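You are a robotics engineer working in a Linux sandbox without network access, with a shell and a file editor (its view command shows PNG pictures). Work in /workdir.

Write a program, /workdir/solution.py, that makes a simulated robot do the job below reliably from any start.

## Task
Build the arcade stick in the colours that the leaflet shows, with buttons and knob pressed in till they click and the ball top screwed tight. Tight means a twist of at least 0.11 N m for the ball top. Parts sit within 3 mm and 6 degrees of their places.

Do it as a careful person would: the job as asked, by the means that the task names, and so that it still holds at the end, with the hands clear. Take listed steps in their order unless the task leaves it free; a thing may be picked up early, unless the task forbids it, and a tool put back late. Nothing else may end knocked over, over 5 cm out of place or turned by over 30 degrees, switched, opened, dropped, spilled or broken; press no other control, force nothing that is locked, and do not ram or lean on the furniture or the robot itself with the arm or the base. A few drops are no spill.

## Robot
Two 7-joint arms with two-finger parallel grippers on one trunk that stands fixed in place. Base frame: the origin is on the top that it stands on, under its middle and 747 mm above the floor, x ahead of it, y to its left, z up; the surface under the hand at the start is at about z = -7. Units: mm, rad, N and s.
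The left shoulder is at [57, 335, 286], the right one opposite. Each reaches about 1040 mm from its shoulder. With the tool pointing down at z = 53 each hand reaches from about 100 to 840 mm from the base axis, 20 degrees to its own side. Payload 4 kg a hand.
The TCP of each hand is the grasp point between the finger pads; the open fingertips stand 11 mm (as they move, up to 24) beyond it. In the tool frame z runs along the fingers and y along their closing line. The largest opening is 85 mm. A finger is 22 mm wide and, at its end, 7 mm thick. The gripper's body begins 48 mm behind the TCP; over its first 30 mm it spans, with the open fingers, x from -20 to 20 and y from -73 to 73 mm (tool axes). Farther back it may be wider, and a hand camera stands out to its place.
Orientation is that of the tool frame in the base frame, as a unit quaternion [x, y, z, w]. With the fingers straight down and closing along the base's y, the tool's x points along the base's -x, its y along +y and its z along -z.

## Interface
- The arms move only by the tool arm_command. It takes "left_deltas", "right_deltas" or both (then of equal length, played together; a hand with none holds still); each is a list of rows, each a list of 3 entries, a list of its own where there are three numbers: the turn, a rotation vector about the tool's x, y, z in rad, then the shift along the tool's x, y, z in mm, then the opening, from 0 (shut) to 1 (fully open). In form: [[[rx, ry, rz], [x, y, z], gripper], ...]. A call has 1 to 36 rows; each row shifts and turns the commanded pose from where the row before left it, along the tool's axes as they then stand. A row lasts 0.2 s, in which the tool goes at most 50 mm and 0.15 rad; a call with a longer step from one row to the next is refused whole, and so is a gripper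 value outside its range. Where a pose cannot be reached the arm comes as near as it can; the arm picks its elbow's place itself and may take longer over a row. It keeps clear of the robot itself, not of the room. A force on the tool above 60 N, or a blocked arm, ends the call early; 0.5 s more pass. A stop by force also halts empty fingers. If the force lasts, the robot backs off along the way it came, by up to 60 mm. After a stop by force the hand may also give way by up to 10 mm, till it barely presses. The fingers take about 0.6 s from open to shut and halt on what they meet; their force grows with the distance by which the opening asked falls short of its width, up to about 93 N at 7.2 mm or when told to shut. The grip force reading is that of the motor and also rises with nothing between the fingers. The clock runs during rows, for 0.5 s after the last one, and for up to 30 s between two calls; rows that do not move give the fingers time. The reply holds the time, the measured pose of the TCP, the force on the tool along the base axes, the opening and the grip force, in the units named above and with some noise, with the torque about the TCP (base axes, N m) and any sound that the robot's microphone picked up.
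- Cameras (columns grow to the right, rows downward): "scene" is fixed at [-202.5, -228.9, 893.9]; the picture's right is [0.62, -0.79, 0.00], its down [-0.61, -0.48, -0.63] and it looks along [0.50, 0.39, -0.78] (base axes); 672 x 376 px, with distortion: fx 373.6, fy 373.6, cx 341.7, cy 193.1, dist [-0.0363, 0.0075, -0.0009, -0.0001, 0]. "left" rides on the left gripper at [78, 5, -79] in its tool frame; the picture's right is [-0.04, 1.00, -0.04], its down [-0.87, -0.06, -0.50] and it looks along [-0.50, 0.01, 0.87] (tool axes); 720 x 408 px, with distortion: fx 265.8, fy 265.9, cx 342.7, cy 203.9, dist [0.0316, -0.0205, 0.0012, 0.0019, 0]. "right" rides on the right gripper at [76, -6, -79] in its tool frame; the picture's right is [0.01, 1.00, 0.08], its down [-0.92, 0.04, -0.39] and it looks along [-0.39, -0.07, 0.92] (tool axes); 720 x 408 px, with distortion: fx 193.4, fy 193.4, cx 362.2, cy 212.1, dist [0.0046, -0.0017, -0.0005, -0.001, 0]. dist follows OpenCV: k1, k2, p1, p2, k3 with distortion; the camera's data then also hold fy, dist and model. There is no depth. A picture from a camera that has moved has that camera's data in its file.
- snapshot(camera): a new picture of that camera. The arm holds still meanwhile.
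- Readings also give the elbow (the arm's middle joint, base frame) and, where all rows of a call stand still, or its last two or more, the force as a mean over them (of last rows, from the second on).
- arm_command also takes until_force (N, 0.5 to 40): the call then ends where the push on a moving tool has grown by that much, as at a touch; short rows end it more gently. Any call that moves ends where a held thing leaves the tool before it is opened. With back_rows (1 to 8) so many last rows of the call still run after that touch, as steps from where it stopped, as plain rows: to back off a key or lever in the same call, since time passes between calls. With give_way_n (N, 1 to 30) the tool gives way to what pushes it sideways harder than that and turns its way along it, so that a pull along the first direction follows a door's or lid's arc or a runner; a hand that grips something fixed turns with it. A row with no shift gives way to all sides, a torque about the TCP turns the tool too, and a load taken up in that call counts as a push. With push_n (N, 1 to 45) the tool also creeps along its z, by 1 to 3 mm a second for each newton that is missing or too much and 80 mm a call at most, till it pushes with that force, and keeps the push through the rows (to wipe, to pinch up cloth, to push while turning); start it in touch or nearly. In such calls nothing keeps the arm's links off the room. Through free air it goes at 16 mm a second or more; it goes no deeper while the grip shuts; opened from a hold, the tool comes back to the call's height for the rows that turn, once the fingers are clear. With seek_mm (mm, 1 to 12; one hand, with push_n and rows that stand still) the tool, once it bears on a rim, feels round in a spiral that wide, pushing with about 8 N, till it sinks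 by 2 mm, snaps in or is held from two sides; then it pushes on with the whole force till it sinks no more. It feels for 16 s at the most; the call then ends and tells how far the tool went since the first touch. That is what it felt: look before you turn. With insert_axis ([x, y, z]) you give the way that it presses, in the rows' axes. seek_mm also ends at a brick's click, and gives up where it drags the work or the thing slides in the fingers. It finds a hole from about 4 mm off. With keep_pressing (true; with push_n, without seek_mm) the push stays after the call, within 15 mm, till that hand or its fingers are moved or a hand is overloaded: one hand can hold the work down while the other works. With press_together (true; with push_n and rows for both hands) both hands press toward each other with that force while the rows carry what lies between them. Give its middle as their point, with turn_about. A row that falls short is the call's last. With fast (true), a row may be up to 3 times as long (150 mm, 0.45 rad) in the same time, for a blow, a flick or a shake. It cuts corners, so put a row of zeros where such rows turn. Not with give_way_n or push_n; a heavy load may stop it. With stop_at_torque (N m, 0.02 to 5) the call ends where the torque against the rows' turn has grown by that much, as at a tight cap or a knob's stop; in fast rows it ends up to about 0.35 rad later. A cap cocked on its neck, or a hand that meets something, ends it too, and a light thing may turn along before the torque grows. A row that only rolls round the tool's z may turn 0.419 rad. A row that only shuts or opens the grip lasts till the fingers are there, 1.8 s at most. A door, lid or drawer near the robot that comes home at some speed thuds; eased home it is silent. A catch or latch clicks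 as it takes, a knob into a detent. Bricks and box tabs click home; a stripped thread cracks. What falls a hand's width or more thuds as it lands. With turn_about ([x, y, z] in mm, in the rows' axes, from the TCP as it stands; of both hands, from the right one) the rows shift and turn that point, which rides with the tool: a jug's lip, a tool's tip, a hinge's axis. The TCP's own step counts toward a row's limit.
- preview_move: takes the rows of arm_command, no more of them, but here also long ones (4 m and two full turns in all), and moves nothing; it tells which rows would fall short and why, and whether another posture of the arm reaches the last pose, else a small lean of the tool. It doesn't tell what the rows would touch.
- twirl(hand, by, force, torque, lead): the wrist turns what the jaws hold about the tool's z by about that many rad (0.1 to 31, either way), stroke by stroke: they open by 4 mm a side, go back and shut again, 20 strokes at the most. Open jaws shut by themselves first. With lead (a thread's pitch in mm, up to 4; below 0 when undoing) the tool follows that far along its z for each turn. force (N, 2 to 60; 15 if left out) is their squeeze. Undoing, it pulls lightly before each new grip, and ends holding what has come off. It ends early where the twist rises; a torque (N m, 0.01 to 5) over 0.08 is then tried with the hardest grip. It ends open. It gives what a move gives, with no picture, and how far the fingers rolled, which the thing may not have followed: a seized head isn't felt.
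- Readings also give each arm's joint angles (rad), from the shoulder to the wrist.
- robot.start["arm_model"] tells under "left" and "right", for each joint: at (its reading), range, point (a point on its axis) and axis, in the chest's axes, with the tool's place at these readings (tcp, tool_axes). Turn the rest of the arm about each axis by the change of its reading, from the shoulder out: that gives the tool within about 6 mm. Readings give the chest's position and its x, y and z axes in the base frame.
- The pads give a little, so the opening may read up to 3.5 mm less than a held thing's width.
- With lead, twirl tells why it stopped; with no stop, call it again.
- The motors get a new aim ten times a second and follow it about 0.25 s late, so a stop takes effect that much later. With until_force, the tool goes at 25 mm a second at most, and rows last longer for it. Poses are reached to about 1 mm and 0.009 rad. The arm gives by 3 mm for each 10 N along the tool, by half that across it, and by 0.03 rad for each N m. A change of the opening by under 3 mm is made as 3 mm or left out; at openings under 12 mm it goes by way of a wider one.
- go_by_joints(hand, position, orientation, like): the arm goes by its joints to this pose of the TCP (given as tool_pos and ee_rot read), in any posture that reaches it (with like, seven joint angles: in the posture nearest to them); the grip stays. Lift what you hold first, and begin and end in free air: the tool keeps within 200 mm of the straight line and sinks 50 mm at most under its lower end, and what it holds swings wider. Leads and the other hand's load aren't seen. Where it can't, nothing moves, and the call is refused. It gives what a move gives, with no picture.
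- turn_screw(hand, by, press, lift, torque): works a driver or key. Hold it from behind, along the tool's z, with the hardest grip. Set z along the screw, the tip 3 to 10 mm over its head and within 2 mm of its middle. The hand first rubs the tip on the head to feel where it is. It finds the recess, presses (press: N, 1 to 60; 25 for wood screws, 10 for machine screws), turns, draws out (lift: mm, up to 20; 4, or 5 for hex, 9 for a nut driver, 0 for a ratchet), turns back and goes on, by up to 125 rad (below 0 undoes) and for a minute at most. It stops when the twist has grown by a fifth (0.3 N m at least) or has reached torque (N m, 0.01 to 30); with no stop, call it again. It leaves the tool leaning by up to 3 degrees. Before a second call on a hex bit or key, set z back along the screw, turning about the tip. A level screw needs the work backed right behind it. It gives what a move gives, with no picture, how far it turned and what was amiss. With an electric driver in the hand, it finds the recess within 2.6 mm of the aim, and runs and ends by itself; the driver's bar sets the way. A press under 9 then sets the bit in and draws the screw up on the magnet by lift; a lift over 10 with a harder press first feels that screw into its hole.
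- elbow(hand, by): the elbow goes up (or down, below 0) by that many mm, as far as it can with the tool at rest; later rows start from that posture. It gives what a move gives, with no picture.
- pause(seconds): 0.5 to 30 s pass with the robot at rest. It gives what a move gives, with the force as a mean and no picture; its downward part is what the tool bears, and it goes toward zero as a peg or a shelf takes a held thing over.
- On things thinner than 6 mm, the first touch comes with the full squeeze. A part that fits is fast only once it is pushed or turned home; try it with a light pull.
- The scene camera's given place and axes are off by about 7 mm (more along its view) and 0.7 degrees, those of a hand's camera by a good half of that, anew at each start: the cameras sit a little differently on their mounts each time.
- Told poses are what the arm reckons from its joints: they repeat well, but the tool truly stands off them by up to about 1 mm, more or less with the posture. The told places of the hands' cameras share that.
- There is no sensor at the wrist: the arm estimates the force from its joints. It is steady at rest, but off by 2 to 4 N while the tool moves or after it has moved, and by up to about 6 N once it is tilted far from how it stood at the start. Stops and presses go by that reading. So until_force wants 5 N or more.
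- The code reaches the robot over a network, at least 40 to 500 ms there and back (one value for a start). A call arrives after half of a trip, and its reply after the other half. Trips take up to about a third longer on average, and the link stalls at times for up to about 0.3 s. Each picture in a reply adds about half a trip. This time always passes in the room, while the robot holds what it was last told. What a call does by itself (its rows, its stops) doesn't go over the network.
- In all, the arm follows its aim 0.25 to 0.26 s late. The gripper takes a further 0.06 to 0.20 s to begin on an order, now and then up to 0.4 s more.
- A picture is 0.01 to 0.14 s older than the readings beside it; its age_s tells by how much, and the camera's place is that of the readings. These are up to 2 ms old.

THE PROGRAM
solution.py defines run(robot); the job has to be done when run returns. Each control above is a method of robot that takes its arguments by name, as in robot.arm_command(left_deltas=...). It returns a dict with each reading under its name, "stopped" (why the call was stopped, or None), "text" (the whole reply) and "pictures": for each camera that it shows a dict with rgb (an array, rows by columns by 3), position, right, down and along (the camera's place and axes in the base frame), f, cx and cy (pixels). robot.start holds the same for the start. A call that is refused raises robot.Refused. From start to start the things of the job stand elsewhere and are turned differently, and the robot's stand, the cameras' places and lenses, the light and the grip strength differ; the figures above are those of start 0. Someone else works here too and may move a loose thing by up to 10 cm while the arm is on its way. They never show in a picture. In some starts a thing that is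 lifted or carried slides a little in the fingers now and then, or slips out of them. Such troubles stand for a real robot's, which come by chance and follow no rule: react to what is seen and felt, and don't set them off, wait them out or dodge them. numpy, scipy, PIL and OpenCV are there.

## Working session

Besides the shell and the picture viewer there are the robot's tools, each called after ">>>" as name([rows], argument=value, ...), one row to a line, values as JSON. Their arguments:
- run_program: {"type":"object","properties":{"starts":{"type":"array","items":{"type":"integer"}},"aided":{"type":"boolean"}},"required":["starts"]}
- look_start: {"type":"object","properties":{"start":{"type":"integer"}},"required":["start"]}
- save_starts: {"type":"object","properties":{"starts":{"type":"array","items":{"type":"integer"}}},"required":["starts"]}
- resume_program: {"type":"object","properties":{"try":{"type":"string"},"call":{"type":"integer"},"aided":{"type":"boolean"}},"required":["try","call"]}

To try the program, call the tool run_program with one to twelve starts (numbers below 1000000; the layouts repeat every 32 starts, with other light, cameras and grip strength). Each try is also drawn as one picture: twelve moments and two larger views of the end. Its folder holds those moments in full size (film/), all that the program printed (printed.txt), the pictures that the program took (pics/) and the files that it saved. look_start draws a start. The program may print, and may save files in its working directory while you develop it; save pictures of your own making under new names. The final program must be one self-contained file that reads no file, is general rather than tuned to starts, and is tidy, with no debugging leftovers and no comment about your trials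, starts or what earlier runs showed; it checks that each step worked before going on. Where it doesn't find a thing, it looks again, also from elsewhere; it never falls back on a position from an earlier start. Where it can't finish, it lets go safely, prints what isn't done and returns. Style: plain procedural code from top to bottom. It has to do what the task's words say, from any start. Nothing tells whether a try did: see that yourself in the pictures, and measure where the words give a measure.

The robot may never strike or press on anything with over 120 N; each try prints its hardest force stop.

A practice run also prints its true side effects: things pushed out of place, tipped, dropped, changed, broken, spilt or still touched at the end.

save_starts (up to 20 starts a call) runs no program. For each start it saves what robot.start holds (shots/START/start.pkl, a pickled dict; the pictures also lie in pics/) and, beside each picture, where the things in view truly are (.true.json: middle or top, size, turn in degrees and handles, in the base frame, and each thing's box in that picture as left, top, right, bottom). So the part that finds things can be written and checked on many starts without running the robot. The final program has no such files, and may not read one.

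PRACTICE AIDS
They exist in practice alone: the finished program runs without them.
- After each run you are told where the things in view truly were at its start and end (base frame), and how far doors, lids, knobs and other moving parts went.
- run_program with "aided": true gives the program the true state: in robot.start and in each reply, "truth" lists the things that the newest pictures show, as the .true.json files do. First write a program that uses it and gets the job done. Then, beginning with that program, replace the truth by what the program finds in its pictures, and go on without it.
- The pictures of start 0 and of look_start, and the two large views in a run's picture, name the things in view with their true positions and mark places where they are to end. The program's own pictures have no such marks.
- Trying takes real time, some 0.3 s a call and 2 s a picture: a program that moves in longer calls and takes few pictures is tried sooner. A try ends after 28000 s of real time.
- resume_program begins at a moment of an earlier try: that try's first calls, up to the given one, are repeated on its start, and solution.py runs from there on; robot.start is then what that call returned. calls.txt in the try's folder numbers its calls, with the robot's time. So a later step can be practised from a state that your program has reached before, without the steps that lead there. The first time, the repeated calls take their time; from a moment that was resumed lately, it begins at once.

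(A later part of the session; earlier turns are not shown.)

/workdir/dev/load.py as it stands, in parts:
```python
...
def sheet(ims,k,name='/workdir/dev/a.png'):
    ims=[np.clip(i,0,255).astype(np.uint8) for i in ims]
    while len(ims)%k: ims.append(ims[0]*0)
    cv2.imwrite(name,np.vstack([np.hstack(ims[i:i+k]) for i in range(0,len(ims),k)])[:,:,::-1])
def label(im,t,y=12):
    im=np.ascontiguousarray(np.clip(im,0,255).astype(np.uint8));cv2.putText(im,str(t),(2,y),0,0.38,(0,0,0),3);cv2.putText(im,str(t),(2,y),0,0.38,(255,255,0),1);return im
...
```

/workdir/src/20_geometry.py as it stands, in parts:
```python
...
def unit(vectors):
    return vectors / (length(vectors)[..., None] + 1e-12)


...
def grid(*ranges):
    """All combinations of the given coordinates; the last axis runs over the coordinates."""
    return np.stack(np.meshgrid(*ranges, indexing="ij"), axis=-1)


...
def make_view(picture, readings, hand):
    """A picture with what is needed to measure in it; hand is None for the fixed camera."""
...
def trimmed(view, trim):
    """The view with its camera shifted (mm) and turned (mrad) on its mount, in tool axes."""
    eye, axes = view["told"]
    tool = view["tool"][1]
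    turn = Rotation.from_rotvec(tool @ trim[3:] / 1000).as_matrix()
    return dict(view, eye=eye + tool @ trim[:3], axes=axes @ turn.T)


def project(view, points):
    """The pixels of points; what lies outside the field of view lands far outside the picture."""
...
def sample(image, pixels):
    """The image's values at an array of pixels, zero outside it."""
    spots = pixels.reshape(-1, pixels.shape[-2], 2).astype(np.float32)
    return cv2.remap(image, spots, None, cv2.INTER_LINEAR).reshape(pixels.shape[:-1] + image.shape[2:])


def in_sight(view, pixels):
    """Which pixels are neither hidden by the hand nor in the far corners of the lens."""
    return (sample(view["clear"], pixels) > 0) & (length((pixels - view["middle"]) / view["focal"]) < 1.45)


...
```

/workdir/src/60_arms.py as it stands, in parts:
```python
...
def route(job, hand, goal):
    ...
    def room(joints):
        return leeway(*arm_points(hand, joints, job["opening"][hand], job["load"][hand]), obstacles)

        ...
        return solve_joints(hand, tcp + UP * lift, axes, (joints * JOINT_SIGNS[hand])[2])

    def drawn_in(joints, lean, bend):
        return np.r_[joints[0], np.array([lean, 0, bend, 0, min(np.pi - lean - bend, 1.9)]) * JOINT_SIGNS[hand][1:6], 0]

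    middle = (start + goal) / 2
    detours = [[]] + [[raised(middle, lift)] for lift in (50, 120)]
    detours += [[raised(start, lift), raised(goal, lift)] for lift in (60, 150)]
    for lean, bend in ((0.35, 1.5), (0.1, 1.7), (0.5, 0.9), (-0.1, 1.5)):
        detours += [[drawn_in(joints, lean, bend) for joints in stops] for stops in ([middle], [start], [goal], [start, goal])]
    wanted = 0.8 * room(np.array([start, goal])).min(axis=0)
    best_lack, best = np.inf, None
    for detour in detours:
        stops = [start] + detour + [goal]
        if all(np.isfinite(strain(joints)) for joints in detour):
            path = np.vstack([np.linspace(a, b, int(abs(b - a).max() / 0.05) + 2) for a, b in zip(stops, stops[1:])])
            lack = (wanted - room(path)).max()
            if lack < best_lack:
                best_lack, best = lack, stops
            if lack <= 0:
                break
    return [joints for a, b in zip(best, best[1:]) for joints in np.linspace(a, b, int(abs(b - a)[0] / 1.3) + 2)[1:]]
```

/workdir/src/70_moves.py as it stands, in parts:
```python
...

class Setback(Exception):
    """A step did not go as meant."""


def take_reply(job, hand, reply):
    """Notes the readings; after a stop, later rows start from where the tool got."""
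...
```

>>> run_program(starts=[0,1,2,3,4,5,6,7,9,12,15,25])

```text
start 0: the program ran to its end; ended at 156 s after 60 calls; force stops 0; side effects: none; picture: runs/010_start0/film.png
truly, at the start (base frame, mm): arcade stick case middle [345.0, 179.0, 38.0], turned -92.0 degrees; shaft sleeve middle [460.0, 348.0, 7.0], turned 178.0 degrees; dust washer middle [422.0, -87.0, 14.0], turned 97.0 degrees; large red button middle [326.0, 455.0, 7.0], turned -59.0 degrees; large yellow button middle [247.0, 486.0, 7.0], turned -147.0 degrees; large blue button middle [469.0, 414.0, 7.0], turned 171.0 degrees; large blue button middle [566.0, 557.0, 7.0], turned 108.0 degrees; large green button middle [486.0, 573.0, 7.0], turned 93.0 degrees; large yellow button middle [184.0, 390.0, 7.0], turned -71.0 degrees; large red button middle [141.0, 279.0, 7.0], turned -173.0 degrees; small orange button middle [252.0, -75.0, 5.0], turned -45.0 degrees; small black button middle [191.0, 211.0, 5.0], turned -130.0 degrees; small black button middle [187.0, 131.0, 5.0], turned 173.0 degrees; small black button middle [176.0, -203.0, 5.0], turned -54.0 degrees; small orange button middle [488.0, 36.0, 5.0], turned 177.0 degrees; volume knob middle [412.0, 396.0, 2.0], turned -134.0 degrees
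truly, at the end (base frame, mm): arcade stick case middle [345.0, 179.0, 38.0], turned -92.0 degrees; shaft sleeve middle [460.0, 348.0, 7.0], turned 178.0 degrees; dust washer middle [422.0, -87.0, 14.0], turned 97.0 degrees; large red button middle [326.0, 455.0, 7.0], turned -59.0 degrees; large yellow button middle [247.0, 486.0, 7.0], turned -147.0 degrees; large blue button middle [469.0, 414.0, 7.0], turned 171.0 degrees; large blue button middle [566.0, 557.0, 7.0], turned 108.0 degrees; large green button middle [486.0, 573.0, 7.0], turned 93.0 degrees; large yellow button middle [184.0, 390.0, 7.0], turned -71.0 degrees; large red button middle [141.0, 279.0, 7.0], turned -173.0 degrees; small orange button middle [252.0, -75.0, 5.0], turned -45.0 degrees; small black button middle [191.0, 211.0, 5.0], turned -130.0 degrees; small black button middle [187.0, 131.0, 5.0], turned 173.0 degrees; small black button middle [176.0, -203.0, 5.0], turned -54.0 degrees; small orange button middle [488.0, 36.0, 5.0], turned 177.0 degrees; volume knob middle [412.0, 396.0, 2.0], turned -134.0 degrees

start 1: the program ran to its end; ended at 170 s after 59 calls; force stops 0; side effects: none; picture: runs/010_start1/film.png
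truly, at the start (base frame, mm): arcade stick case middle [332.0, -158.0, 44.0], turned 74.0 degrees; shaft sleeve middle [393.0, -453.0, 12.0], turned -115.0 degrees; dust washer middle [322.0, -429.0, 19.0], turned 90.0 degrees; large red button middle [385.0, 91.0, 12.0], turned -12.0 degrees; large yellow button middle [150.0, 185.0, 12.0], turned -144.0 degrees; large green button middle [532.0, 139.0, 12.0], turned -24.0 degrees; large blue button middle [447.0, 174.0, 12.0], turned 45.0 degrees; large blue button middle [35.0, -111.0, 12.0], turned 143.0 degrees; large green button middle [145.0, 110.0, 12.0], turned -174.0 degrees; large yellow button middle [160.0, -69.0, 12.0], turned 156.0 degrees; large red button middle [279.0, 52.0, 12.0], turned -59.0 degrees; small orange button middle [139.0, -502.0, 10.0], turned -84.0 degrees; small black button middle [104.0, -133.0, 10.0], turned 163.0 degrees; small black button middle [-44.0, -387.0, 10.0], turned 9.0 degrees; small black button middle [8.0, -221.0, 10.0], turned 82.0 degrees; small black button middle [233.0, -460.0, 10.0], turned 79.0 degrees
truly, at the end (base frame, mm): arcade stick case middle [332.0, -158.0, 44.0], turned 74.0 degrees; shaft sleeve middle [393.0, -453.0, 12.0], turned -115.0 degrees; dust washer middle [322.0, -429.0, 19.0], turned 90.0 degrees; large red button middle [385.0, 91.0, 12.0], turned -12.0 degrees; large yellow button middle [150.0, 185.0, 12.0], turned -144.0 degrees; large green button middle [532.0, 139.0, 12.0], turned -24.0 degrees; large blue button middle [35.0, -111.0, 12.0], turned 143.0 degrees; large green button middle [145.0, 110.0, 12.0], turned -174.0 degrees; large yellow button middle [160.0, -69.0, 12.0], turned 156.0 degrees; large red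 button middle [279.0, 52.0, 12.0], turned -59.0 degrees; small orange button middle [139.0, -502.0, 10.0], turned -84.0 degrees; small black button middle [104.0, -133.0, 10.0], turned 163.0 degrees; small black button middle [-44.0, -387.0, 10.0], turned 9.0 degrees; small black button middle [8.0, -221.0, 10.0], turned 82.0 degrees; small black button middle [233.0, -460.0, 10.0], turned 79.0 degrees; small orange button middle [164.0, -167.0, 10.0], turned 47.0 degrees

start 2: the program ran to its end; ended at 164 s after 58 calls; force stops 0; side effects: none; picture: runs/010_start2/film.png
truly, at the start (base frame, mm): arcade stick case middle [218.0, -21.0, 44.0], turned -175.0 degrees; shaft sleeve middle [201.0, -237.0, 14.0], turned -64.0 degrees; dust washer middle [357.0, -349.0, 20.0], turned 101.0 degrees; large red button middle [201.0, -325.0, 13.0], turned 37.0 degrees; large yellow button middle [432.0, 265.0, 13.0], turned -93.0 degrees; large green button middle [430.0, 59.0, 13.0], turned -6.0 degrees; large blue button middle [420.0, -23.0, 13.0], turned -30.0 degrees; large blue button middle [362.0, -184.0, 13.0], turned -44.0 degrees; large green button middle [447.0, -130.0, 13.0], turned -11.0 degrees; large yellow button middle [228.0, 286.0, 13.0], turned 36.0 degrees; large red button middle [194.0, 127.0, 13.0], turned -63.0 degrees; small orange button middle [202.0, -377.0, 12.0], turned 146.0 degrees; small black button middle [283.0, -368.0, 12.0], turned 1.0 degrees; small black button middle [340.0, 150.0, 12.0], turned -30.0 degrees; small black button middle [534.0, 200.0, 12.0], turned -77.0 degrees; small black button middle [316.0, 307.0, 12.0], turned -85.0 degrees
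truly, at the end (base frame, mm): arcade stick case middle [218.0, -21.0, 44.0], turned -175.0 degrees; shaft sleeve middle [201.0, -237.0, 14.0], turned -64.0 degrees; dust washer middle [357.0, -349.0, 20.0], turned 101.0 degrees; large red button middle [201.0, -325.0, 13.0], turned 37.0 degrees; large yellow button middle [432.0, 265.0, 13.0], turned -93.0 degrees; large green button middle [430.0, 59.0, 13.0], turned -6.0 degrees; large blue button middle [420.0, -23.0, 13.0], turned -30.0 degrees; large blue button middle [362.0, -184.0, 13.0], turned -44.0 degrees; large green button middle [447.0, -130.0, 13.0], turned -11.0 degrees; large yellow button middle [228.0, 286.0, 13.0], turned 36.0 degrees; large red button middle [194.0, 127.0, 13.0], turned -63.0 degrees; small orange button middle [202.0, -377.0, 12.0], turned 146.0 degrees; small black button middle [283.0, -368.0, 12.0], turned 1.0 degrees; small black button middle [340.0, 150.0, 12.0], turned -30.0 degrees; small black button middle [316.0, 307.0, 12.0], turned -85.0 degrees; small orange button middle [307.0, -205.0, 12.0], turned -135.0 degrees

start 3: the program ran to its end; ended at 149 s after 58 calls; force stops 0; side effects: none; picture: runs/010_start3/film.png
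truly, at the start (base frame, mm): arcade stick case middle [349.0, -34.0, 38.0], turned -100.0 degrees; shaft sleeve middle [299.0, -342.0, 8.0], turned 67.0 degrees; dust washer middle [384.0, -286.0, 14.0], turned -105.0 degrees; large yellow button middle [482.0, 424.0, 7.0], turned -58.0 degrees; large blue button middle [207.0, 62.0, 7.0], turned -126.0 degrees; large green button middle [278.0, 196.0, 7.0], turned 102.0 degrees; large red button middle [428.0, 220.0, 7.0], turned 111.0 degrees; large red button middle [466.0, 300.0, 7.0], turned 137.0 degrees; large green button middle [361.0, -412.0, 7.0], turned 91.0 degrees; large blue button middle [177.0, 313.0, 7.0], turned 99.0 degrees; large yellow button middle [304.0, -202.0, 7.0], turned -143.0 degrees; small orange button middle [77.0, 161.0, 6.0], turned -44.0 degrees; small black button middle [178.0, -83.0, 6.0], turned -82.0 degrees; small black button middle [496.0, 144.0, 6.0], turned 63.0 degrees; small black button middle [180.0, -201.0, 6.0], turned 110.0 degrees; small orange button middle [279.0, 252.0, 6.0], turned -35.0 degrees
truly, at the end (base frame, mm): arcade stick case middle [415.0, -21.0, 38.0], turned -100.0 degrees; shaft sleeve middle [299.0, -342.0, 8.0], turned 67.0 degrees; dust washer middle [384.0, -286.0, 14.0], turned -105.0 degrees; large yellow button middle [482.0, 424.0, 7.0], turned -58.0 degrees; large blue button middle [207.0, 62.0, 7.0], turned -126.0 degrees; large green button middle [278.0, 196.0, 7.0], turned 102.0 degrees; large red button middle [428.0, 220.0, 7.0], turned 111.0 degrees; large red button middle [466.0, 300.0, 7.0], turned 137.0 degrees; large green button middle [361.0, -412.0, 7.0], turned 91.0 degrees; large blue button middle [177.0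, 313.0, 7.0], turned 99.0 degrees; large yellow button middle [304.0, -202.0, 7.0], turned -143.0 degrees; small orange button middle [77.0, 161.0, 6.0], turned -44.0 degrees; small black button middle [178.0, -83.0, 6.0], turned -82.0 degrees; small black button middle [496.0, 144.0, 6.0], turned 63.0 degrees; small black button middle [148.0, -336.0, 6.0], turned 103.0 degrees; small black button middle [180.0, -201.0, 6.0], turned 110.0 degrees

start 4: the program ran to its end; ended at 161 s after 59 calls; force stops 0; side effects: none; picture: runs/010_start4/film.png
truly, at the start (base frame, mm): arcade stick case middle [327.0, -87.0, 46.0], turned -88.0 degrees; shaft sleeve middle [479.0, -149.0, 14.0], turned -71.0 degrees; dust washer middle [385.0, -343.0, 20.0], turned 98.0 degrees; large red button middle [111.0, 169.0, 13.0], turned -168.0 degrees; large yellow button middle [213.0, 155.0, 13.0], turned 34.0 degrees; large green button middle [246.0, 306.0, 13.0], turned 40.0 degrees; large blue button middle [175.0, 28.0, 13.0], turned 11.0 degrees; large blue button middle [305.0, 119.0, 13.0], turned 13.0 degrees; large green button middle [220.0, -309.0, 13.0], turned -68.0 degrees; large yellow button middle [387.0, 127.0, 13.0], turned -126.0 degrees; large red button middle [432.0, 150.0, 13.0], turned -148.0 degrees; small orange button middle [113.0, -48.0, 11.0], turned 55.0 degrees; small black button middle [527.0, -474.0, 11.0], turned -162.0 degrees; small black button middle [202.0, 103.0, 11.0], turned -119.0 degrees; small black button middle [144.0, -379.0, 11.0], turned 128.0 degrees; small black button middle [181.0, -232.0, 11.0], turned -167.0 degrees
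truly, at the end (base frame, mm): arcade stick case middle [327.0, -87.0, 46.0], turned -88.0 degrees; shaft sleeve middle [479.0, -149.0, 14.0], turned -71.0 degrees; dust washer middle [385.0, -343.0, 20.0], turned 98.0 degrees; large red button middle [111.0, 169.0, 13.0], turned -168.0 degrees; large yellow button middle [213.0, 155.0, 13.0], turned 34.0 degrees; large green button middle [246.0, 306.0, 13.0], turned 40.0 degrees; large blue button middle [175.0, 28.0, 13.0], turned 11.0 degrees; large blue button middle [305.0, 119.0, 13.0], turned 13.0 degrees; large green button middle [220.0, -309.0, 13.0], turned -68.0 degrees; large yellow button middle [387.0, 127.0, 13.0], turned -126.0 degrees; large red button middle [432.0, 150.0, 13.0], turned -148.0 degrees; small orange button middle [113.0, -48.0, 11.0], turned 55.0 degrees; small black button middle [527.0, -474.0, 11.0], turned -162.0 degrees; small black button middle [202.0, 103.0, 11.0], turned -119.0 degrees; small black button middle [144.0, -379.0, 11.0], turned 128.0 degrees; small black button middle [181.0, -232.0, 11.0], turned -167.0 degrees

start 5: the program ran to its end; ended at 168 s after 57 calls; force stops 0; side effects: none; picture: runs/010_start5/film.png
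truly, at the start (base frame, mm): arcade stick case middle [316.0, -66.0, 38.0], turned -90.0 degrees; shaft sleeve middle [134.0, -194.0, 8.0], turned 92.0 degrees; dust washer middle [372.0, -320.0, 14.0], turned 82.0 degrees; large red button middle [170.0, 80.0, 7.0], turned 52.0 degrees; large blue button middle [304.0, 165.0, 7.0], turned 30.0 degrees; large green button middle [215.0, 261.0, 7.0], turned -12.0 degrees; large yellow button middle [480.0, 111.0, 7.0], turned -141.0 degrees; large yellow button middle [104.0, 141.0, 7.0], turned 6.0 degrees; large green button middle [483.0, -24.0, 7.0], turned -113.0 degrees; large blue button middle [73.0, 228.0, 7.0], turned -22.0 degrees; large red button middle [321.0, 264.0, 7.0], turned 29.0 degrees; small orange button middle [264.0, -403.0, 6.0], turned 127.0 degrees; small black button middle [28.0, -253.0, 6.0], turned -92.0 degrees; small black button middle [127.0, -127.0, 6.0], turned -6.0 degrees; small black button middle [468.0, -98.0, 6.0], turned 121.0 degrees; small black button middle [292.0, -304.0, 6.0], turned -139.0 degrees
truly, at the end (base frame, mm): arcade stick case middle [316.0, -66.0, 38.0], turned -90.0 degrees; shaft sleeve middle [134.0, -194.0, 8.0], turned 92.0 degrees; dust washer middle [372.0, -320.0, 14.0], turned 82.0 degrees; large red button middle [170.0, 80.0, 7.0], turned 52.0 degrees; large blue button middle [304.0, 165.0, 7.0], turned 30.0 degrees; large green button middle [215.0, 261.0, 7.0], turned -12.0 degrees; large yellow button middle [480.0, 111.0, 7.0], turned -141.0 degrees; large green button middle [483.0, -24.0, 7.0], turned -113.0 degrees; large blue button middle [73.0, 228.0, 7.0], turned -22.0 degrees; large red button middle [321.0, 264.0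, 7.0], turned 29.0 degrees; small orange button middle [264.0, -403.0, 6.0], turned 127.0 degrees; small black button middle [28.0, -253.0, 6.0], turned -92.0 degrees; small black button middle [127.0, -127.0, 6.0], turned -6.0 degrees; small black button middle [468.0, -98.0, 6.0], turned 121.0 degrees; small black button middle [292.0, -304.0, 6.0], turned -139.0 degrees; small orange button middle [464.0, -275.0, 6.0], turned -72.0 degrees

start 6: the program ran to its end; ended at 157 s after 58 calls; force stops 0; side effects: none; picture: runs/010_start6/film.png
truly, at the start (base frame, mm): arcade stick case middle [350.0, -118.0, 41.0], turned -88.0 degrees; shaft sleeve middle [176.0, -227.0, 10.0], turned 147.0 degrees; dust washer middle [411.0, -367.0, 16.0], turned 78.0 degrees; large red button middle [221.0, -290.0, 9.0], turned 163.0 degrees; large yellow button middle [200.0, 146.0, 9.0], turned 100.0 degrees; large green button middle [192.0, -460.0, 9.0], turned -151.0 degrees; large blue button middle [480.0, -58.0, 9.0], turned -161.0 degrees; large blue button middle [235.0, -396.0, 9.0], turned -70.0 degrees; large green button middle [493.0, -282.0, 9.0], turned 128.0 degrees; large yellow button middle [279.0, -529.0, 9.0], turned 92.0 degrees; large red button middle [300.0, 196.0, 9.0], turned -172.0 degrees; small orange button middle [162.0, -102.0, 8.0], turned 164.0 degrees; small black button middle [101.0, 194.0, 8.0], turned 164.0 degrees; small black button middle [455.0, 211.0, 8.0], turned -70.0 degrees; small black button middle [102.0, -194.0, 8.0], turned -15.0 degrees; small black button middle [468.0, -388.0, 8.0], turned -140.0 degrees
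truly, at the end (base frame, mm): arcade stick case middle [350.0, -118.0, 41.0], turned -88.0 degrees; shaft sleeve middle [176.0, -227.0, 10.0], turned 147.0 degrees; dust washer middle [411.0, -367.0, 16.0], turned 78.0 degrees; large red button middle [221.0, -290.0, 9.0], turned 163.0 degrees; large yellow button middle [200.0, 146.0, 9.0], turned 100.0 degrees; large green button middle [192.0, -460.0, 9.0], turned -151.0 degrees; large blue button middle [480.0, -58.0, 9.0], turned -161.0 degrees; large blue button middle [235.0, -396.0, 9.0], turned -70.0 degrees; large green button middle [493.0, -282.0, 9.0], turned 128.0 degrees; large yellow button middle [279.0, -529.0, 9.0], turned 92.0 degrees; large red button middle [300.0, 196.0, 9.0], turned -172.0 degrees; small orange button middle [162.0, -102.0, 8.0], turned 164.0 degrees; small black button middle [101.0, 194.0, 8.0], turned 164.0 degrees; small black button middle [455.0, 211.0, 8.0], turned -70.0 degrees; small black button middle [102.0, -194.0, 8.0], turned -15.0 degrees; small black button middle [468.0, -388.0, 8.0], turned -140.0 degrees

start 7: the program ran to its end; ended at 175 s after 60 calls; force stops 0; side effects: none; picture: runs/010_start7/film.png
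truly, at the start (base frame, mm): arcade stick case middle [377.0, -153.0, 38.0], turned -91.0 degrees; shaft sleeve middle [484.0, -335.0, 9.0], turned -87.0 degrees; dust washer middle [394.0, -417.0, 15.0], turned 115.0 degrees; large yellow button middle [107.0, 182.0, 9.0], turned 133.0 degrees; large blue button middle [218.0, 108.0, 9.0], turned -73.0 degrees; large green button middle [347.0, 128.0, 9.0], turned -173.0 degrees; large red button middle [284.0, 21.0, 9.0], turned -130.0 degrees; large red button middle [428.0, 112.0, 9.0], turned 36.0 degrees; large green button middle [215.0, -54.0, 9.0], turned -178.0 degrees; large blue button middle [154.0, 101.0, 9.0], turned -84.0 degrees; large yellow button middle [275.0, 163.0, 9.0], turned 124.0 degrees; small orange button middle [539.0, -297.0, 7.0], turned -155.0 degrees; small black button middle [519.0, -408.0, 7.0], turned -54.0 degrees; small black button middle [574.0, -543.0, 7.0], turned 121.0 degrees; small black button middle [238.0, -228.0, 7.0], turned -41.0 degrees; small black button middle [255.0, -590.0, 7.0], turned 154.0 degrees
truly, at the end (base frame, mm): arcade stick case middle [377.0, -153.0, 38.0], turned -91.0 degrees; shaft sleeve middle [484.0, -335.0, 9.0], turned -87.0 degrees; dust washer middle [394.0, -417.0, 15.0], turned 115.0 degrees; large blue button middle [218.0, 108.0, 9.0], turned -73.0 degrees; large green button middle [347.0, 128.0, 9.0], turned -173.0 degrees; large red button middle [284.0, 21.0, 9.0], turned -130.0 degrees; large red button middle [428.0, 112.0, 9.0], turned 36.0 degrees; large green button middle [215.0, -54.0, 9.0], turned -178.0 degrees; large yellow button middle [275.0, 163.0, 9.0], turned 124.0 degrees; small orange button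 middle [539.0, -297.0, 7.0], turned -155.0 degrees; small black button middle [519.0, -408.0, 7.0], turned -54.0 degrees; small black button middle [574.0, -543.0, 7.0], turned 121.0 degrees; small black button middle [238.0, -228.0, 7.0], turned -41.0 degrees; small black button middle [255.0, -590.0, 7.0], turned 154.0 degrees; small orange button middle [147.0, -274.0, 7.0], turned -100.0 degrees; volume knob middle [296.0, 268.0, 4.0], turned 161.0 degrees

start 9: the program ran to its end; ended at 170 s after 61 calls; force stops 0; side effects: none; picture: runs/010_start9/film.png
truly, at the start (base frame, mm): arcade stick case middle [320.0, -151.0, 45.0], turned -83.0 degrees; shaft sleeve middle [241.0, -456.0, 13.0], turned 16.0 degrees; dust washer middle [398.0, -406.0, 19.0], turned -93.0 degrees; large yellow button middle [129.0, -12.0, 12.0], turned -106.0 degrees; large blue button middle [487.0, -287.0, 12.0], turned 90.0 degrees; large green button middle [599.0, -383.0, 12.0], turned 36.0 degrees; large red button middle [188.0, -184.0, 12.0], turned 29.0 degrees; large red button middle [411.0, 208.0, 12.0], turned 41.0 degrees; large green button middle [280.0, 96.0, 12.0], turned 140.0 degrees; large blue button middle [113.0, -227.0, 12.0], turned -111.0 degrees; large yellow button middle [441.0, 42.0, 12.0], turned -167.0 degrees; small orange button middle [150.0, 41.0, 11.0], turned -8.0 degrees; small black button middle [505.0, -359.0, 11.0], turned -148.0 degrees; small black button middle [293.0, -482.0, 11.0], turned 164.0 degrees; small black button middle [141.0, 318.0, 11.0], turned -63.0 degrees; small black button middle [378.0, 164.0, 11.0], turned -28.0 degrees
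truly, at the end (base frame, mm): arcade stick case middle [320.0, -151.0, 45.0], turned -83.0 degrees; shaft sleeve middle [241.0, -456.0, 13.0], turned 16.0 degrees; dust washer middle [398.0, -406.0, 19.0], turned -93.0 degrees; large yellow button middle [129.0, -12.0, 12.0], turned -106.0 degrees; large blue button middle [487.0, -287.0, 12.0], turned 90.0 degrees; large green button middle [599.0, -383.0, 12.0], turned 36.0 degrees; large red button middle [188.0, -184.0, 12.0], turned 29.0 degrees; large red button middle [411.0, 208.0, 12.0], turned 41.0 degrees; large green button middle [280.0, 96.0, 12.0], turned 140.0 degrees; large blue button middle [113.0, -227.0, 12.0], turned -111.0 degrees; large yellow button middle [441.0, 42.0, 12.0], turned -167.0 degrees; small orange button middle [150.0, 41.0, 11.0], turned -8.0 degrees; small black button middle [505.0, -359.0, 11.0], turned -148.0 degrees; small black button middle [293.0, -482.0, 11.0], turned 164.0 degrees; small black button middle [378.0, 164.0, 11.0], turned -28.0 degrees; small orange button middle [270.0, 284.0, 11.0], turned 112.0 degrees

start 12: the program ran to its end; ended at 156 s after 60 calls; force stops 0; side effects: none; picture: runs/010_start12/film.png
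truly, at the start (base frame, mm): arcade stick case middle [300.0, 12.0, 37.0], turned -92.0 degrees; shaft sleeve middle [431.0, 172.0, 7.0], turned 153.0 degrees; dust washer middle [361.0, -292.0, 13.0], turned 84.0 degrees; large red button middle [131.0, 9.0, 6.0], turned -55.0 degrees; large yellow button middle [402.0, 224.0, 6.0], turned -180.0 degrees; large green button middle [421.0, 298.0, 6.0], turned 30.0 degrees; large blue button middle [163.0, 156.0, 6.0], turned 178.0 degrees; large blue button middle [398.0, 450.0, 6.0], turned -24.0 degrees; large green button middle [267.0, 273.0, 6.0], turned 124.0 degrees; large yellow button middle [323.0, 430.0, 6.0], turned 123.0 degrees; large red button middle [36.0, 232.0, 6.0], turned -36.0 degrees; small orange button middle [443.0, -61.0, 5.0], turned 111.0 degrees; small black button middle [550.0, -301.0, 5.0], turned 146.0 degrees; small black button middle [243.0, -171.0, 5.0], turned -149.0 degrees; small black button middle [118.0, -173.0, 5.0], turned -72.0 degrees; small black button middle [162.0, -71.0, 5.0], turned 89.0 degrees
truly, at the end (base frame, mm): arcade stick case middle [300.0, 12.0, 37.0], turned -92.0 degrees; shaft sleeve middle [431.0, 172.0, 7.0], turned 153.0 degrees; dust washer middle [361.0, -292.0, 13.0], turned 84.0 degrees; large red button middle [131.0, 9.0, 6.0], turned -55.0 degrees; large yellow button middle [402.0, 224.0, 6.0], turned -180.0 degrees; large green button middle [421.0, 298.0, 6.0], turned 30.0 degrees; large blue button middle [163.0, 156.0, 6.0], turned 178.0 degrees; large blue button middle [398.0, 450.0, 6.0], turned -24.0 degrees; large green button middle [267.0, 273.0, 6.0], turned 124.0 degrees; large yellow button middle [323.0, 430.0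, 6.0], turned 123.0 degrees; large red button middle [36.0, 232.0, 6.0], turned -36.0 degrees; small orange button middle [443.0, -61.0, 5.0], turned 111.0 degrees; small black button middle [550.0, -301.0, 5.0], turned 146.0 degrees; small black button middle [243.0, -171.0, 5.0], turned -149.0 degrees; small black button middle [162.0, -71.0, 5.0], turned 89.0 degrees; small orange button middle [288.0, -241.0, 5.0], turned 133.0 degrees

start 15: the program ran to its end; ended at 159 s after 60 calls; force stops 0; side effects: none; picture: runs/010_start15/film.png
truly, at the start (base frame, mm): arcade stick case middle [343.0, 366.0, 37.0], turned 87.0 degrees; shaft sleeve middle [163.0, 407.0, 6.0], turned 142.0 degrees; dust washer middle [286.0, 50.0, 13.0], turned 113.0 degrees; large red button middle [221.0, 753.0, 6.0], turned -8.0 degrees; large blue button middle [483.0, 656.0, 6.0], turned -114.0 degrees; large green button middle [338.0, 691.0, 6.0], turned -97.0 degrees; large yellow button middle [83.0, 648.0, 6.0], turned 35.0 degrees; large yellow button middle [143.0, 570.0, 6.0], turned 155.0 degrees; large green button middle [529.0, 530.0, 6.0], turned 95.0 degrees; large blue button middle [352.0, 9.0, 6.0], turned 36.0 degrees; large red button middle [207.0, 191.0, 6.0], turned 170.0 degrees; small orange button middle [416.0, 78.0, 4.0], turned -44.0 degrees; small black button middle [142.0, 22.0, 4.0], turned -74.0 degrees; small black button middle [507.0, 755.0, 4.0], turned 76.0 degrees; small black button middle [401.0, 600.0, 4.0], turned -145.0 degrees; small black button middle [111.0, 403.0, 4.0], turned -59.0 degrees
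truly, at the end (base frame, mm): arcade stick case middle [343.0, 366.0, 37.0], turned 87.0 degrees; shaft sleeve middle [163.0, 407.0, 6.0], turned 142.0 degrees; dust washer middle [286.0, 50.0, 13.0], turned 113.0 degrees; large red button middle [221.0, 753.0, 6.0], turned -8.0 degrees; large blue button middle [483.0, 656.0, 6.0], turned -114.0 degrees; large green button middle [338.0, 691.0, 6.0], turned -97.0 degrees; large yellow button middle [83.0, 648.0, 6.0], turned 35.0 degrees; large yellow button middle [143.0, 570.0, 6.0], turned 155.0 degrees; large green button middle [529.0, 530.0, 6.0], turned 95.0 degrees; large blue button middle [352.0, 9.0, 6.0], turned 36.0 degrees; large red button middle [207.0, 191.0, 6.0], turned 170.0 degrees; small orange button middle [416.0, 78.0, 4.0], turned -44.0 degrees; small black button middle [142.0, 22.0, 4.0], turned -74.0 degrees; small black button middle [507.0, 755.0, 4.0], turned 76.0 degrees; small black button middle [401.0, 600.0, 4.0], turned -145.0 degrees; small black button middle [111.0, 403.0, 4.0], turned -59.0 degrees

start 25: the program ran to its end; ended at 16 s after 3 calls; force stops 0; side effects: none; picture: runs/010_start25/film.png
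truly, at the start (base frame, mm): arcade stick case middle [397.0, 302.0, 40.0], turned 178.0 degrees; shaft sleeve middle [290.0, -60.0, 17.0], turned -79.0 degrees; dust washer middle [334.0, -6.0, 16.0], turned 41.0 degrees; large red button middle [407.0, 592.0, 9.0], turned -126.0 degrees; large yellow button middle [618.0, 488.0, 9.0], turned 89.0 degrees; large green button middle [565.0, 612.0, 9.0], turned -142.0 degrees; large blue button middle [522.0, 507.0, 9.0], turned -78.0 degrees; large blue button middle [868.0, 374.0, 9.0], turned -133.0 degrees; large green button middle [749.0, 360.0, 9.0], turned -98.0 degrees; large yellow button middle [704.0, 513.0, 9.0], turned 104.0 degrees; large red button middle [651.0, 238.0, 9.0], turned 23.0 degrees; small orange button middle [308.0, 75.0, 8.0], turned 12.0 degrees; small black button middle [549.0, 126.0, 8.0], turned -56.0 degrees; small black button middle [446.0, 16.0, 8.0], turned 112.0 degrees; small black button middle [192.0, -60.0, 8.0], turned 102.0 degrees; small orange button middle [360.0, -205.0, 8.0], turned -135.0 degrees
truly, at the end (base frame, mm): arcade stick case middle [397.0, 302.0, 40.0], turned 178.0 degrees; shaft sleeve middle [290.0, -60.0, 17.0], turned -79.0 degrees; dust washer middle [334.0, -6.0, 16.0], turned 41.0 degrees; large red button middle [407.0, 592.0, 9.0], turned -126.0 degrees; large yellow button middle [618.0, 488.0, 9.0], turned 89.0 degrees; large green button middle [565.0, 612.0, 9.0], turned -142.0 degrees; large blue button middle [522.0, 507.0, 9.0], turned -78.0 degrees; large blue button middle [868.0, 374.0, 9.0], turned -133.0 degrees; large green button middle [749.0, 360.0, 9.0], turned -98.0 degrees; large yellow button middle [704.0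, 513.0, 9.0], turned 104.0 degrees; large red button middle [651.0, 238.0, 9.0], turned 23.0 degrees; small orange button middle [308.0, 75.0, 8.0], turned 12.0 degrees; small black button middle [549.0, 126.0, 8.0], turned -56.0 degrees; small black button middle [446.0, 16.0, 8.0], turned 112.0 degrees; small black button middle [192.0, -60.0, 8.0], turned 102.0 degrees; small orange button middle [360.0, -205.0, 8.0], turned -135.0 degrees
CRASH ^^^^^^^^^^^^^
  File "solution.py", line 624, in travel
    raise Setback(f"the {hand} arm stopped on its way: {reply['stopped']}")
<run_path>.Setback: the right arm stopped on its way: stopped (right hand): the arm was blocked (hand on something outside); the commanded pose is now the measured one
```

```bash
cd /workdir && grep -v "^  File\|^    \^" runs/010_start25/log.txt | head -14 | cut -c1-200; grep -v "go_by\|snap\|look_at\|park" runs/010_start3/log.txt | cut -c1-220; for s in 0 1 2 4 5 6 7 9 12 15; do echo $s $(grep "< calibrate\|< feel\|real" runs/010_start$s/log.txt | sed -n '2,3p;5,7p' | sed 's/< calibrate//; s/< feel_panel//' | cut -c1-100); done
```

```text
> find_leaflet 
  > spot_leaflet view -5.00
  < spot_leaflet [[691.73 359.96 -5.   0.92  0.93], 0.58]
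  > spot_leaflet view -5.00
  < spot_leaflet [[525.61 21.31 -5.  -0.74  1.05], 0.93]
  > spot_leaflet view -5.00
  < spot_leaflet [[521.56 20.95 -5.  -0.73  1.03], 0.91]
> survey 
  > look_at left [170.  89.23 -5. ] 380.00 -0.74
    > park right
      #1 go_by r  [266.7, -159.3, 448.5] F [0.7, -0.7, -1.5] w 85.3 t 10.7  
      #2 go_by r  [323.3, -378.7, 448.5] F [1.0, 0.2, -1.3] w 85.3 t 13.6  
      #3 go_by r  [268.1, -500.6, 449.8] F [0.9, -0.9, -1.2] w 85.3 t 16.3  stopped (right hand): the arm was blocked (hand on something outside); the commanded pose is now the measured one
      !! park Setback('the right arm stopped on its way: stopped (right hand): the arm was blocked (hand on something outside); the commanded pose is now the measured one')
> find_leaflet 
  > spot_leaflet view -5.00
  < spot_leaflet [[ 528.78 -102.58  -5.   -0.14  0.99], 0.92]
  > spot_leaflet view -5.00
  < spot_leaflet [[ 534.4 -101.66  -5.   -0.14  1. ], 0.94]
  > spot_leaflet view -5.00
  < spot_leaflet [[527.64 -92.9  -5.  -0.13  0.99], 0.94]
> survey 
< survey list10
> find_case list13
< find_case [347.9 -28.74 45.  -1.74  0.99]
> calibrate_camera right
  > find_case [view, view, view]
  < find_case [346.56 -34.91 45.  -1.74  0.98]
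  > calibrate list11 [346.56 -34.91 45.  -1.74  0.98] [0. 0. 0. 0. 0. 0.]
  < calibrate [[350.13 -34.57 42.56 -1.74  0.98], [ 0.07 2.36 2.68 -5.57 3.18 0.22]]
  > feel_panel right
    #31 arm_c r  [364.4, -45.8, 184.9] F [-0.5, -0.5, -1.0] w 0.0 t 69.8  
    #33 arm_c r {until_force=8} [297.4, 19.0, 79.9] F [3.5, -1.0, 2.0] w 0.0 t 78.2  
    #34 arm_c r {until_force=6} [297.4, 19.1, 51.9] F [1.9, 0.9, 2.4] w 0.0 t 83.7  
    #35 arm_c r  [297.8, 18.5, 121.7] F [2.1, -0.3, -0.9] w 0.0 t 84.7  
    #36 arm_c r  [297.6, 19.3, 122.0] F [2.0, -0.5, -0.5] w 85.1 t 86.2  
  > calibrate list11 [350.13 -34.57 42.56 -1.74  0.98] [ 0.07 2.36 2.68 -5.57 3.18 0.22] None
  < calibrate [[350.13 -34.57 42.58 -1.74  0.98], [ 0.08 2.34 2.67 -5.61 3.17 0.21]]
> calibrate_camera left
  > find_case [view, view, view]
  < find_case [418.21 -17.61 43.52 -1.74  0.96]
  > calibrate list9 [418.21 -17.61 43.52 -1.74  0.96] [0. 0. 0. 0. 0. 0.]
  < calibrate [[415.96 -21.85 43.26 -1.74  0.98], [-0.86 4.78 -3.41 -2.46 -1.62 -3.41]]
  > feel_panel left
    #51 arm_c l  [336.8, -59.5, 184.3] F [1.4, -0.4, -0.2] w 0.0 t 129.1  
    #53 arm_c l {until_force=8} [363.4, 31.7, 81.3] F [0.7, 1.3, -0.2] w 0.0 t 138.1  
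    #54 arm_c l {until_force=6} [363.4, 31.3, 66.8] F [1.7, -0.4, -0.4] w 0.0 t 142.1  stopped in row 16 (left hand): the force on the tool changed by as much as was asked; the commanded pose now lies on the row's line, 
    #55 arm_c l  [362.8, 32.2, 137.2] F [1.1, 0.7, -0.5] w 0.0 t 143.3  
    #56 arm_c l  [362.8, 32.1, 136.9] F [1.2, 0.8, -0.6] w 85.1 t 144.7  
  < feel_panel 42.80
  > calibrate list9 [415.96 -21.85 43.26 -1.74  0.98] [-0.86 4.78 -3.41 -2.46 -1.62 -3.41] 42.80
  < calibrate [[415.97 -21.9  42.8  -1.74  0.98], [-0.79 4.8 -2.87 -2.39 -2.29 -3.38]]
real 121.76194214820862 cpu 7.94574913
0 43.10 [[344.49 178.91 43.1 -1.61 1. ], [ 0.2 -1.65 1.79 -0.15 -2.92 3.67]] 42.80 [[345.04 179.11 42.81 -1.61 1. ], [-1.71 3.95 -3.46 -7.87 4.47 4.29]] real 125.52030277252197 cpu 8.386561591
1 48.60 [[ 331.07 -157.74 48.61 1.29 1.04], [-1.31 0.93 -4.36 1.67 -1. -4.09]] 48.20 [[ 332.17 -157.61 48.21 1.29 1.04], [-0.06 4.77 -3.28 -3.86 -4.34 0.73]] real 127.42139792442322 cpu 8.020074086
2 48.20 [[217.47 -21.31 48.2 -3.06 0.98], [-0.04 -3.81 -2.17 -4.28 2.65 3.15]] 47.90 [[216.73 -21.55 47.91 -3.06 0.98], [-0.58 4.34 -4.53 -7.17 7.35 -8.19]] real 126.24697375297546 cpu 8.180820349
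4 49.80 [[328.27 -88.25 49.81 -1.53 1.03], [-7.54 -0.79 10.97 -3.13 -2.51 0.97]] 49.90 [[327.58 -87.75 49.91 -1.53 1.03], [-0.66 1.62 -5.2 3.3 -8.97 4.8 ]] real 128.13233590126038 cpu 7.936121283
5 42.40 [[318.02 -66.57 42.39 -1.56 0.98], [ 0.5 0.29 -2.08 -2. -3.26 2.42]] 42.20 [[317.48 -66.71 42.21 -1.56 0.98], [-3.46 5.13 2.41 -4.55 5.51 3.38]] real 130.79750680923462 cpu 8.02484196
6 45.30 [[ 350.75 -119.71 45.31 -1.54 1.01], [ 0.24 -0.17 -3.83 -1.57 6.55 -0.66]] 45.50 [[ 350.81 -119.64 45.51 -1.54 1. ], [ 0.93 2.95 4.9 -5.77 -4.26 6.02]] real 126.84764528274536 cpu 8.079504333
7 42.50 [[ 377.86 -153.46 42.51 -1.58 0.94], [ 6.87 1.76 -4.17 6.14 -5.03 -1.46]] 42.50 [[ 377.74 -153.07 42.51 -1.58 0.94], [-2.19 2.18 6.33 -2.02 -0.31 -0.64]] real 130.0415768623352 cpu 7.745375847
9 48.20 [[ 320.63 -152.55 48.22 -1.45 1.03], [-2.57 0.58 4.77 6.57 -1.32 0.19]] 49.40 [[ 321.23 -150.95 49.4 -1.45 1.03], [ 0.66 -3.97 -3.68 3.86 -3.72 -0.9 ]] real 127.85400557518005 cpu 8.682138533
12 41.40 [[301.15 12.31 41.4 -1.61 0.97], [ 2.57 0.22 -7.6 2.26 -0.74 6.15]] 40.10 [[300.3 11.68 40.12 -1.61 0.97], [ 2.01 4.59 6.21 -7.27 -3.38 -10.46]] real 123.74276423454285 cpu 8.428967566
15 41.84 [[342.35 367.43 41.84 1.52 0.99], [-6.14 0.79 6.6 0.21 2.08 -3.15]] 41.80 [[342.57 367.37 41.8 1.52 1. ], [-5.79 4.74 1.67 1.35 1.86 -1.6 ]] real 123.1356930732727 cpu 7.552943449
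```

View /workdir/runs/010_start25/film.png

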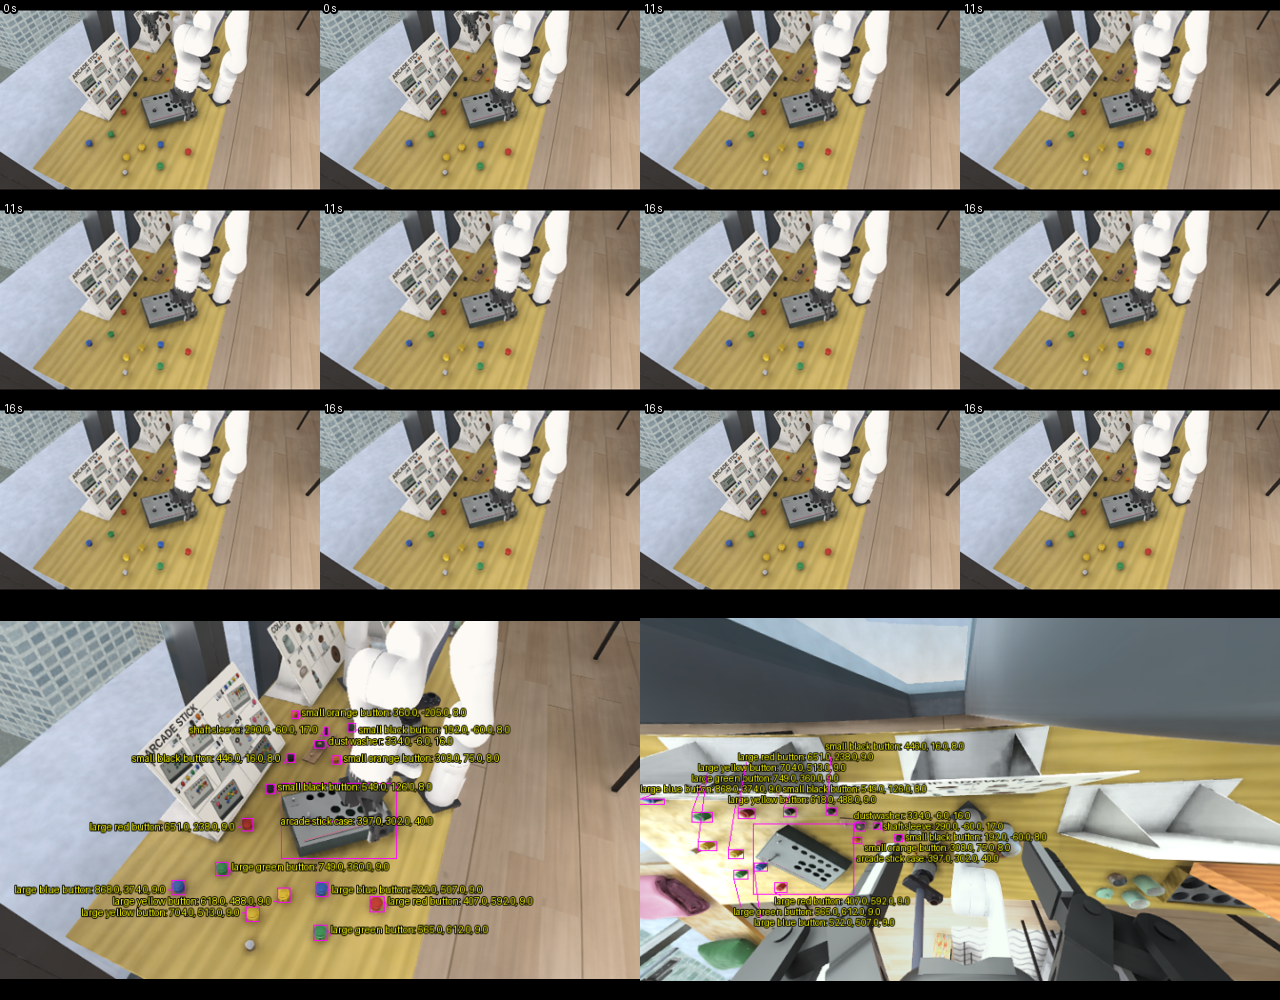

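```bash
cd /workdir && python3 - <<'EOF'
p='src/60_arms.py'; s=open(p).read()
s=s.replace('((0.35, 1.5), (0.1, 1.7), (0.5, 0.9), (-0.1, 1.5))','((0.35, 1.5), (0.1, 1.7), (0.5, 0.9), (-0.45, 1.9))')
s=s.replace('''            lack = (wanted - room(path)).max()
''','''            left = room(path).min(axis=0)
            lack = (wanted - left).max() if (left > 2 * np.minimum(wanted, 0)).all() else np.inf
''').replace('''                break
    return [joints''','''                break
    if best is None:
        raise Setback(f"the {hand} arm has no clear way")
    return [joints''')
open(p,'w').write(s)
p='src/70_moves.py'; s=open(p).read()
s=s.replace('''class Setback(Exception):
    """A step did not go as meant."""


''','')
open(p,'w').write(s)
open('src/10_kit.py','a').write('''class Setback(Exception):
    """A step did not go as meant."""


''')
EOF
cat >> dev/load.py <<'EOF'
def load_run(d):
    calls,states=pickle.load(open(f'runs/{d}/rec.pkl','rb'))
    st=calls[0][2]; last=st; job=states[-1][2]; V=[]
    for n,(name,k,r) in enumerate(calls):
        if 'left_tool_pos' in r: last=r
        for h,p in (r.get('pictures') or {}).items():
            v=make_view(p,last,h if h!='scene' else None); v['n']=n; v['readings']=last
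            V.append(trimmed(v,job['trims'][h]) if h!='scene' else v)
    job=dict(job,views=V,readings=last,calls=calls,states=states)
    return job
def state_at(job,n):
    return dict(job,**[s for s in job['states'] if s[1]<=n+1][-1][2],readings=[c[2] for c in job['calls'][:n+1] if 'left_tool_pos' in c[2]][-1])
def view_at(job,n): return [v for v in job['views'] if v['n']==n][0]
def mosaic(job,step=2.2):
    P=grid(np.arange(750,-150,-step),np.arange(800,-800,-step),[job['table']+10])[:,:,0]
    best=np.zeros(P.shape[:2]);im=np.zeros(P.shape)
    for v in job['views'][3:]:
        px=project(v,P);w=in_sight(v,px)*unit(v['eye']-P)[...,2];m=w>best;im[m]=sample(v['rgb'],px)[m];best=np.maximum(best,w)
    return im
EOF
python3 -c "
exec(open('dev/load.py').read())
sheet([label(mosaic(load_run(f'010_start{s}')),s) for s in (1,4,6,7,9,12)],2)
"
```

```text
(no output)
```

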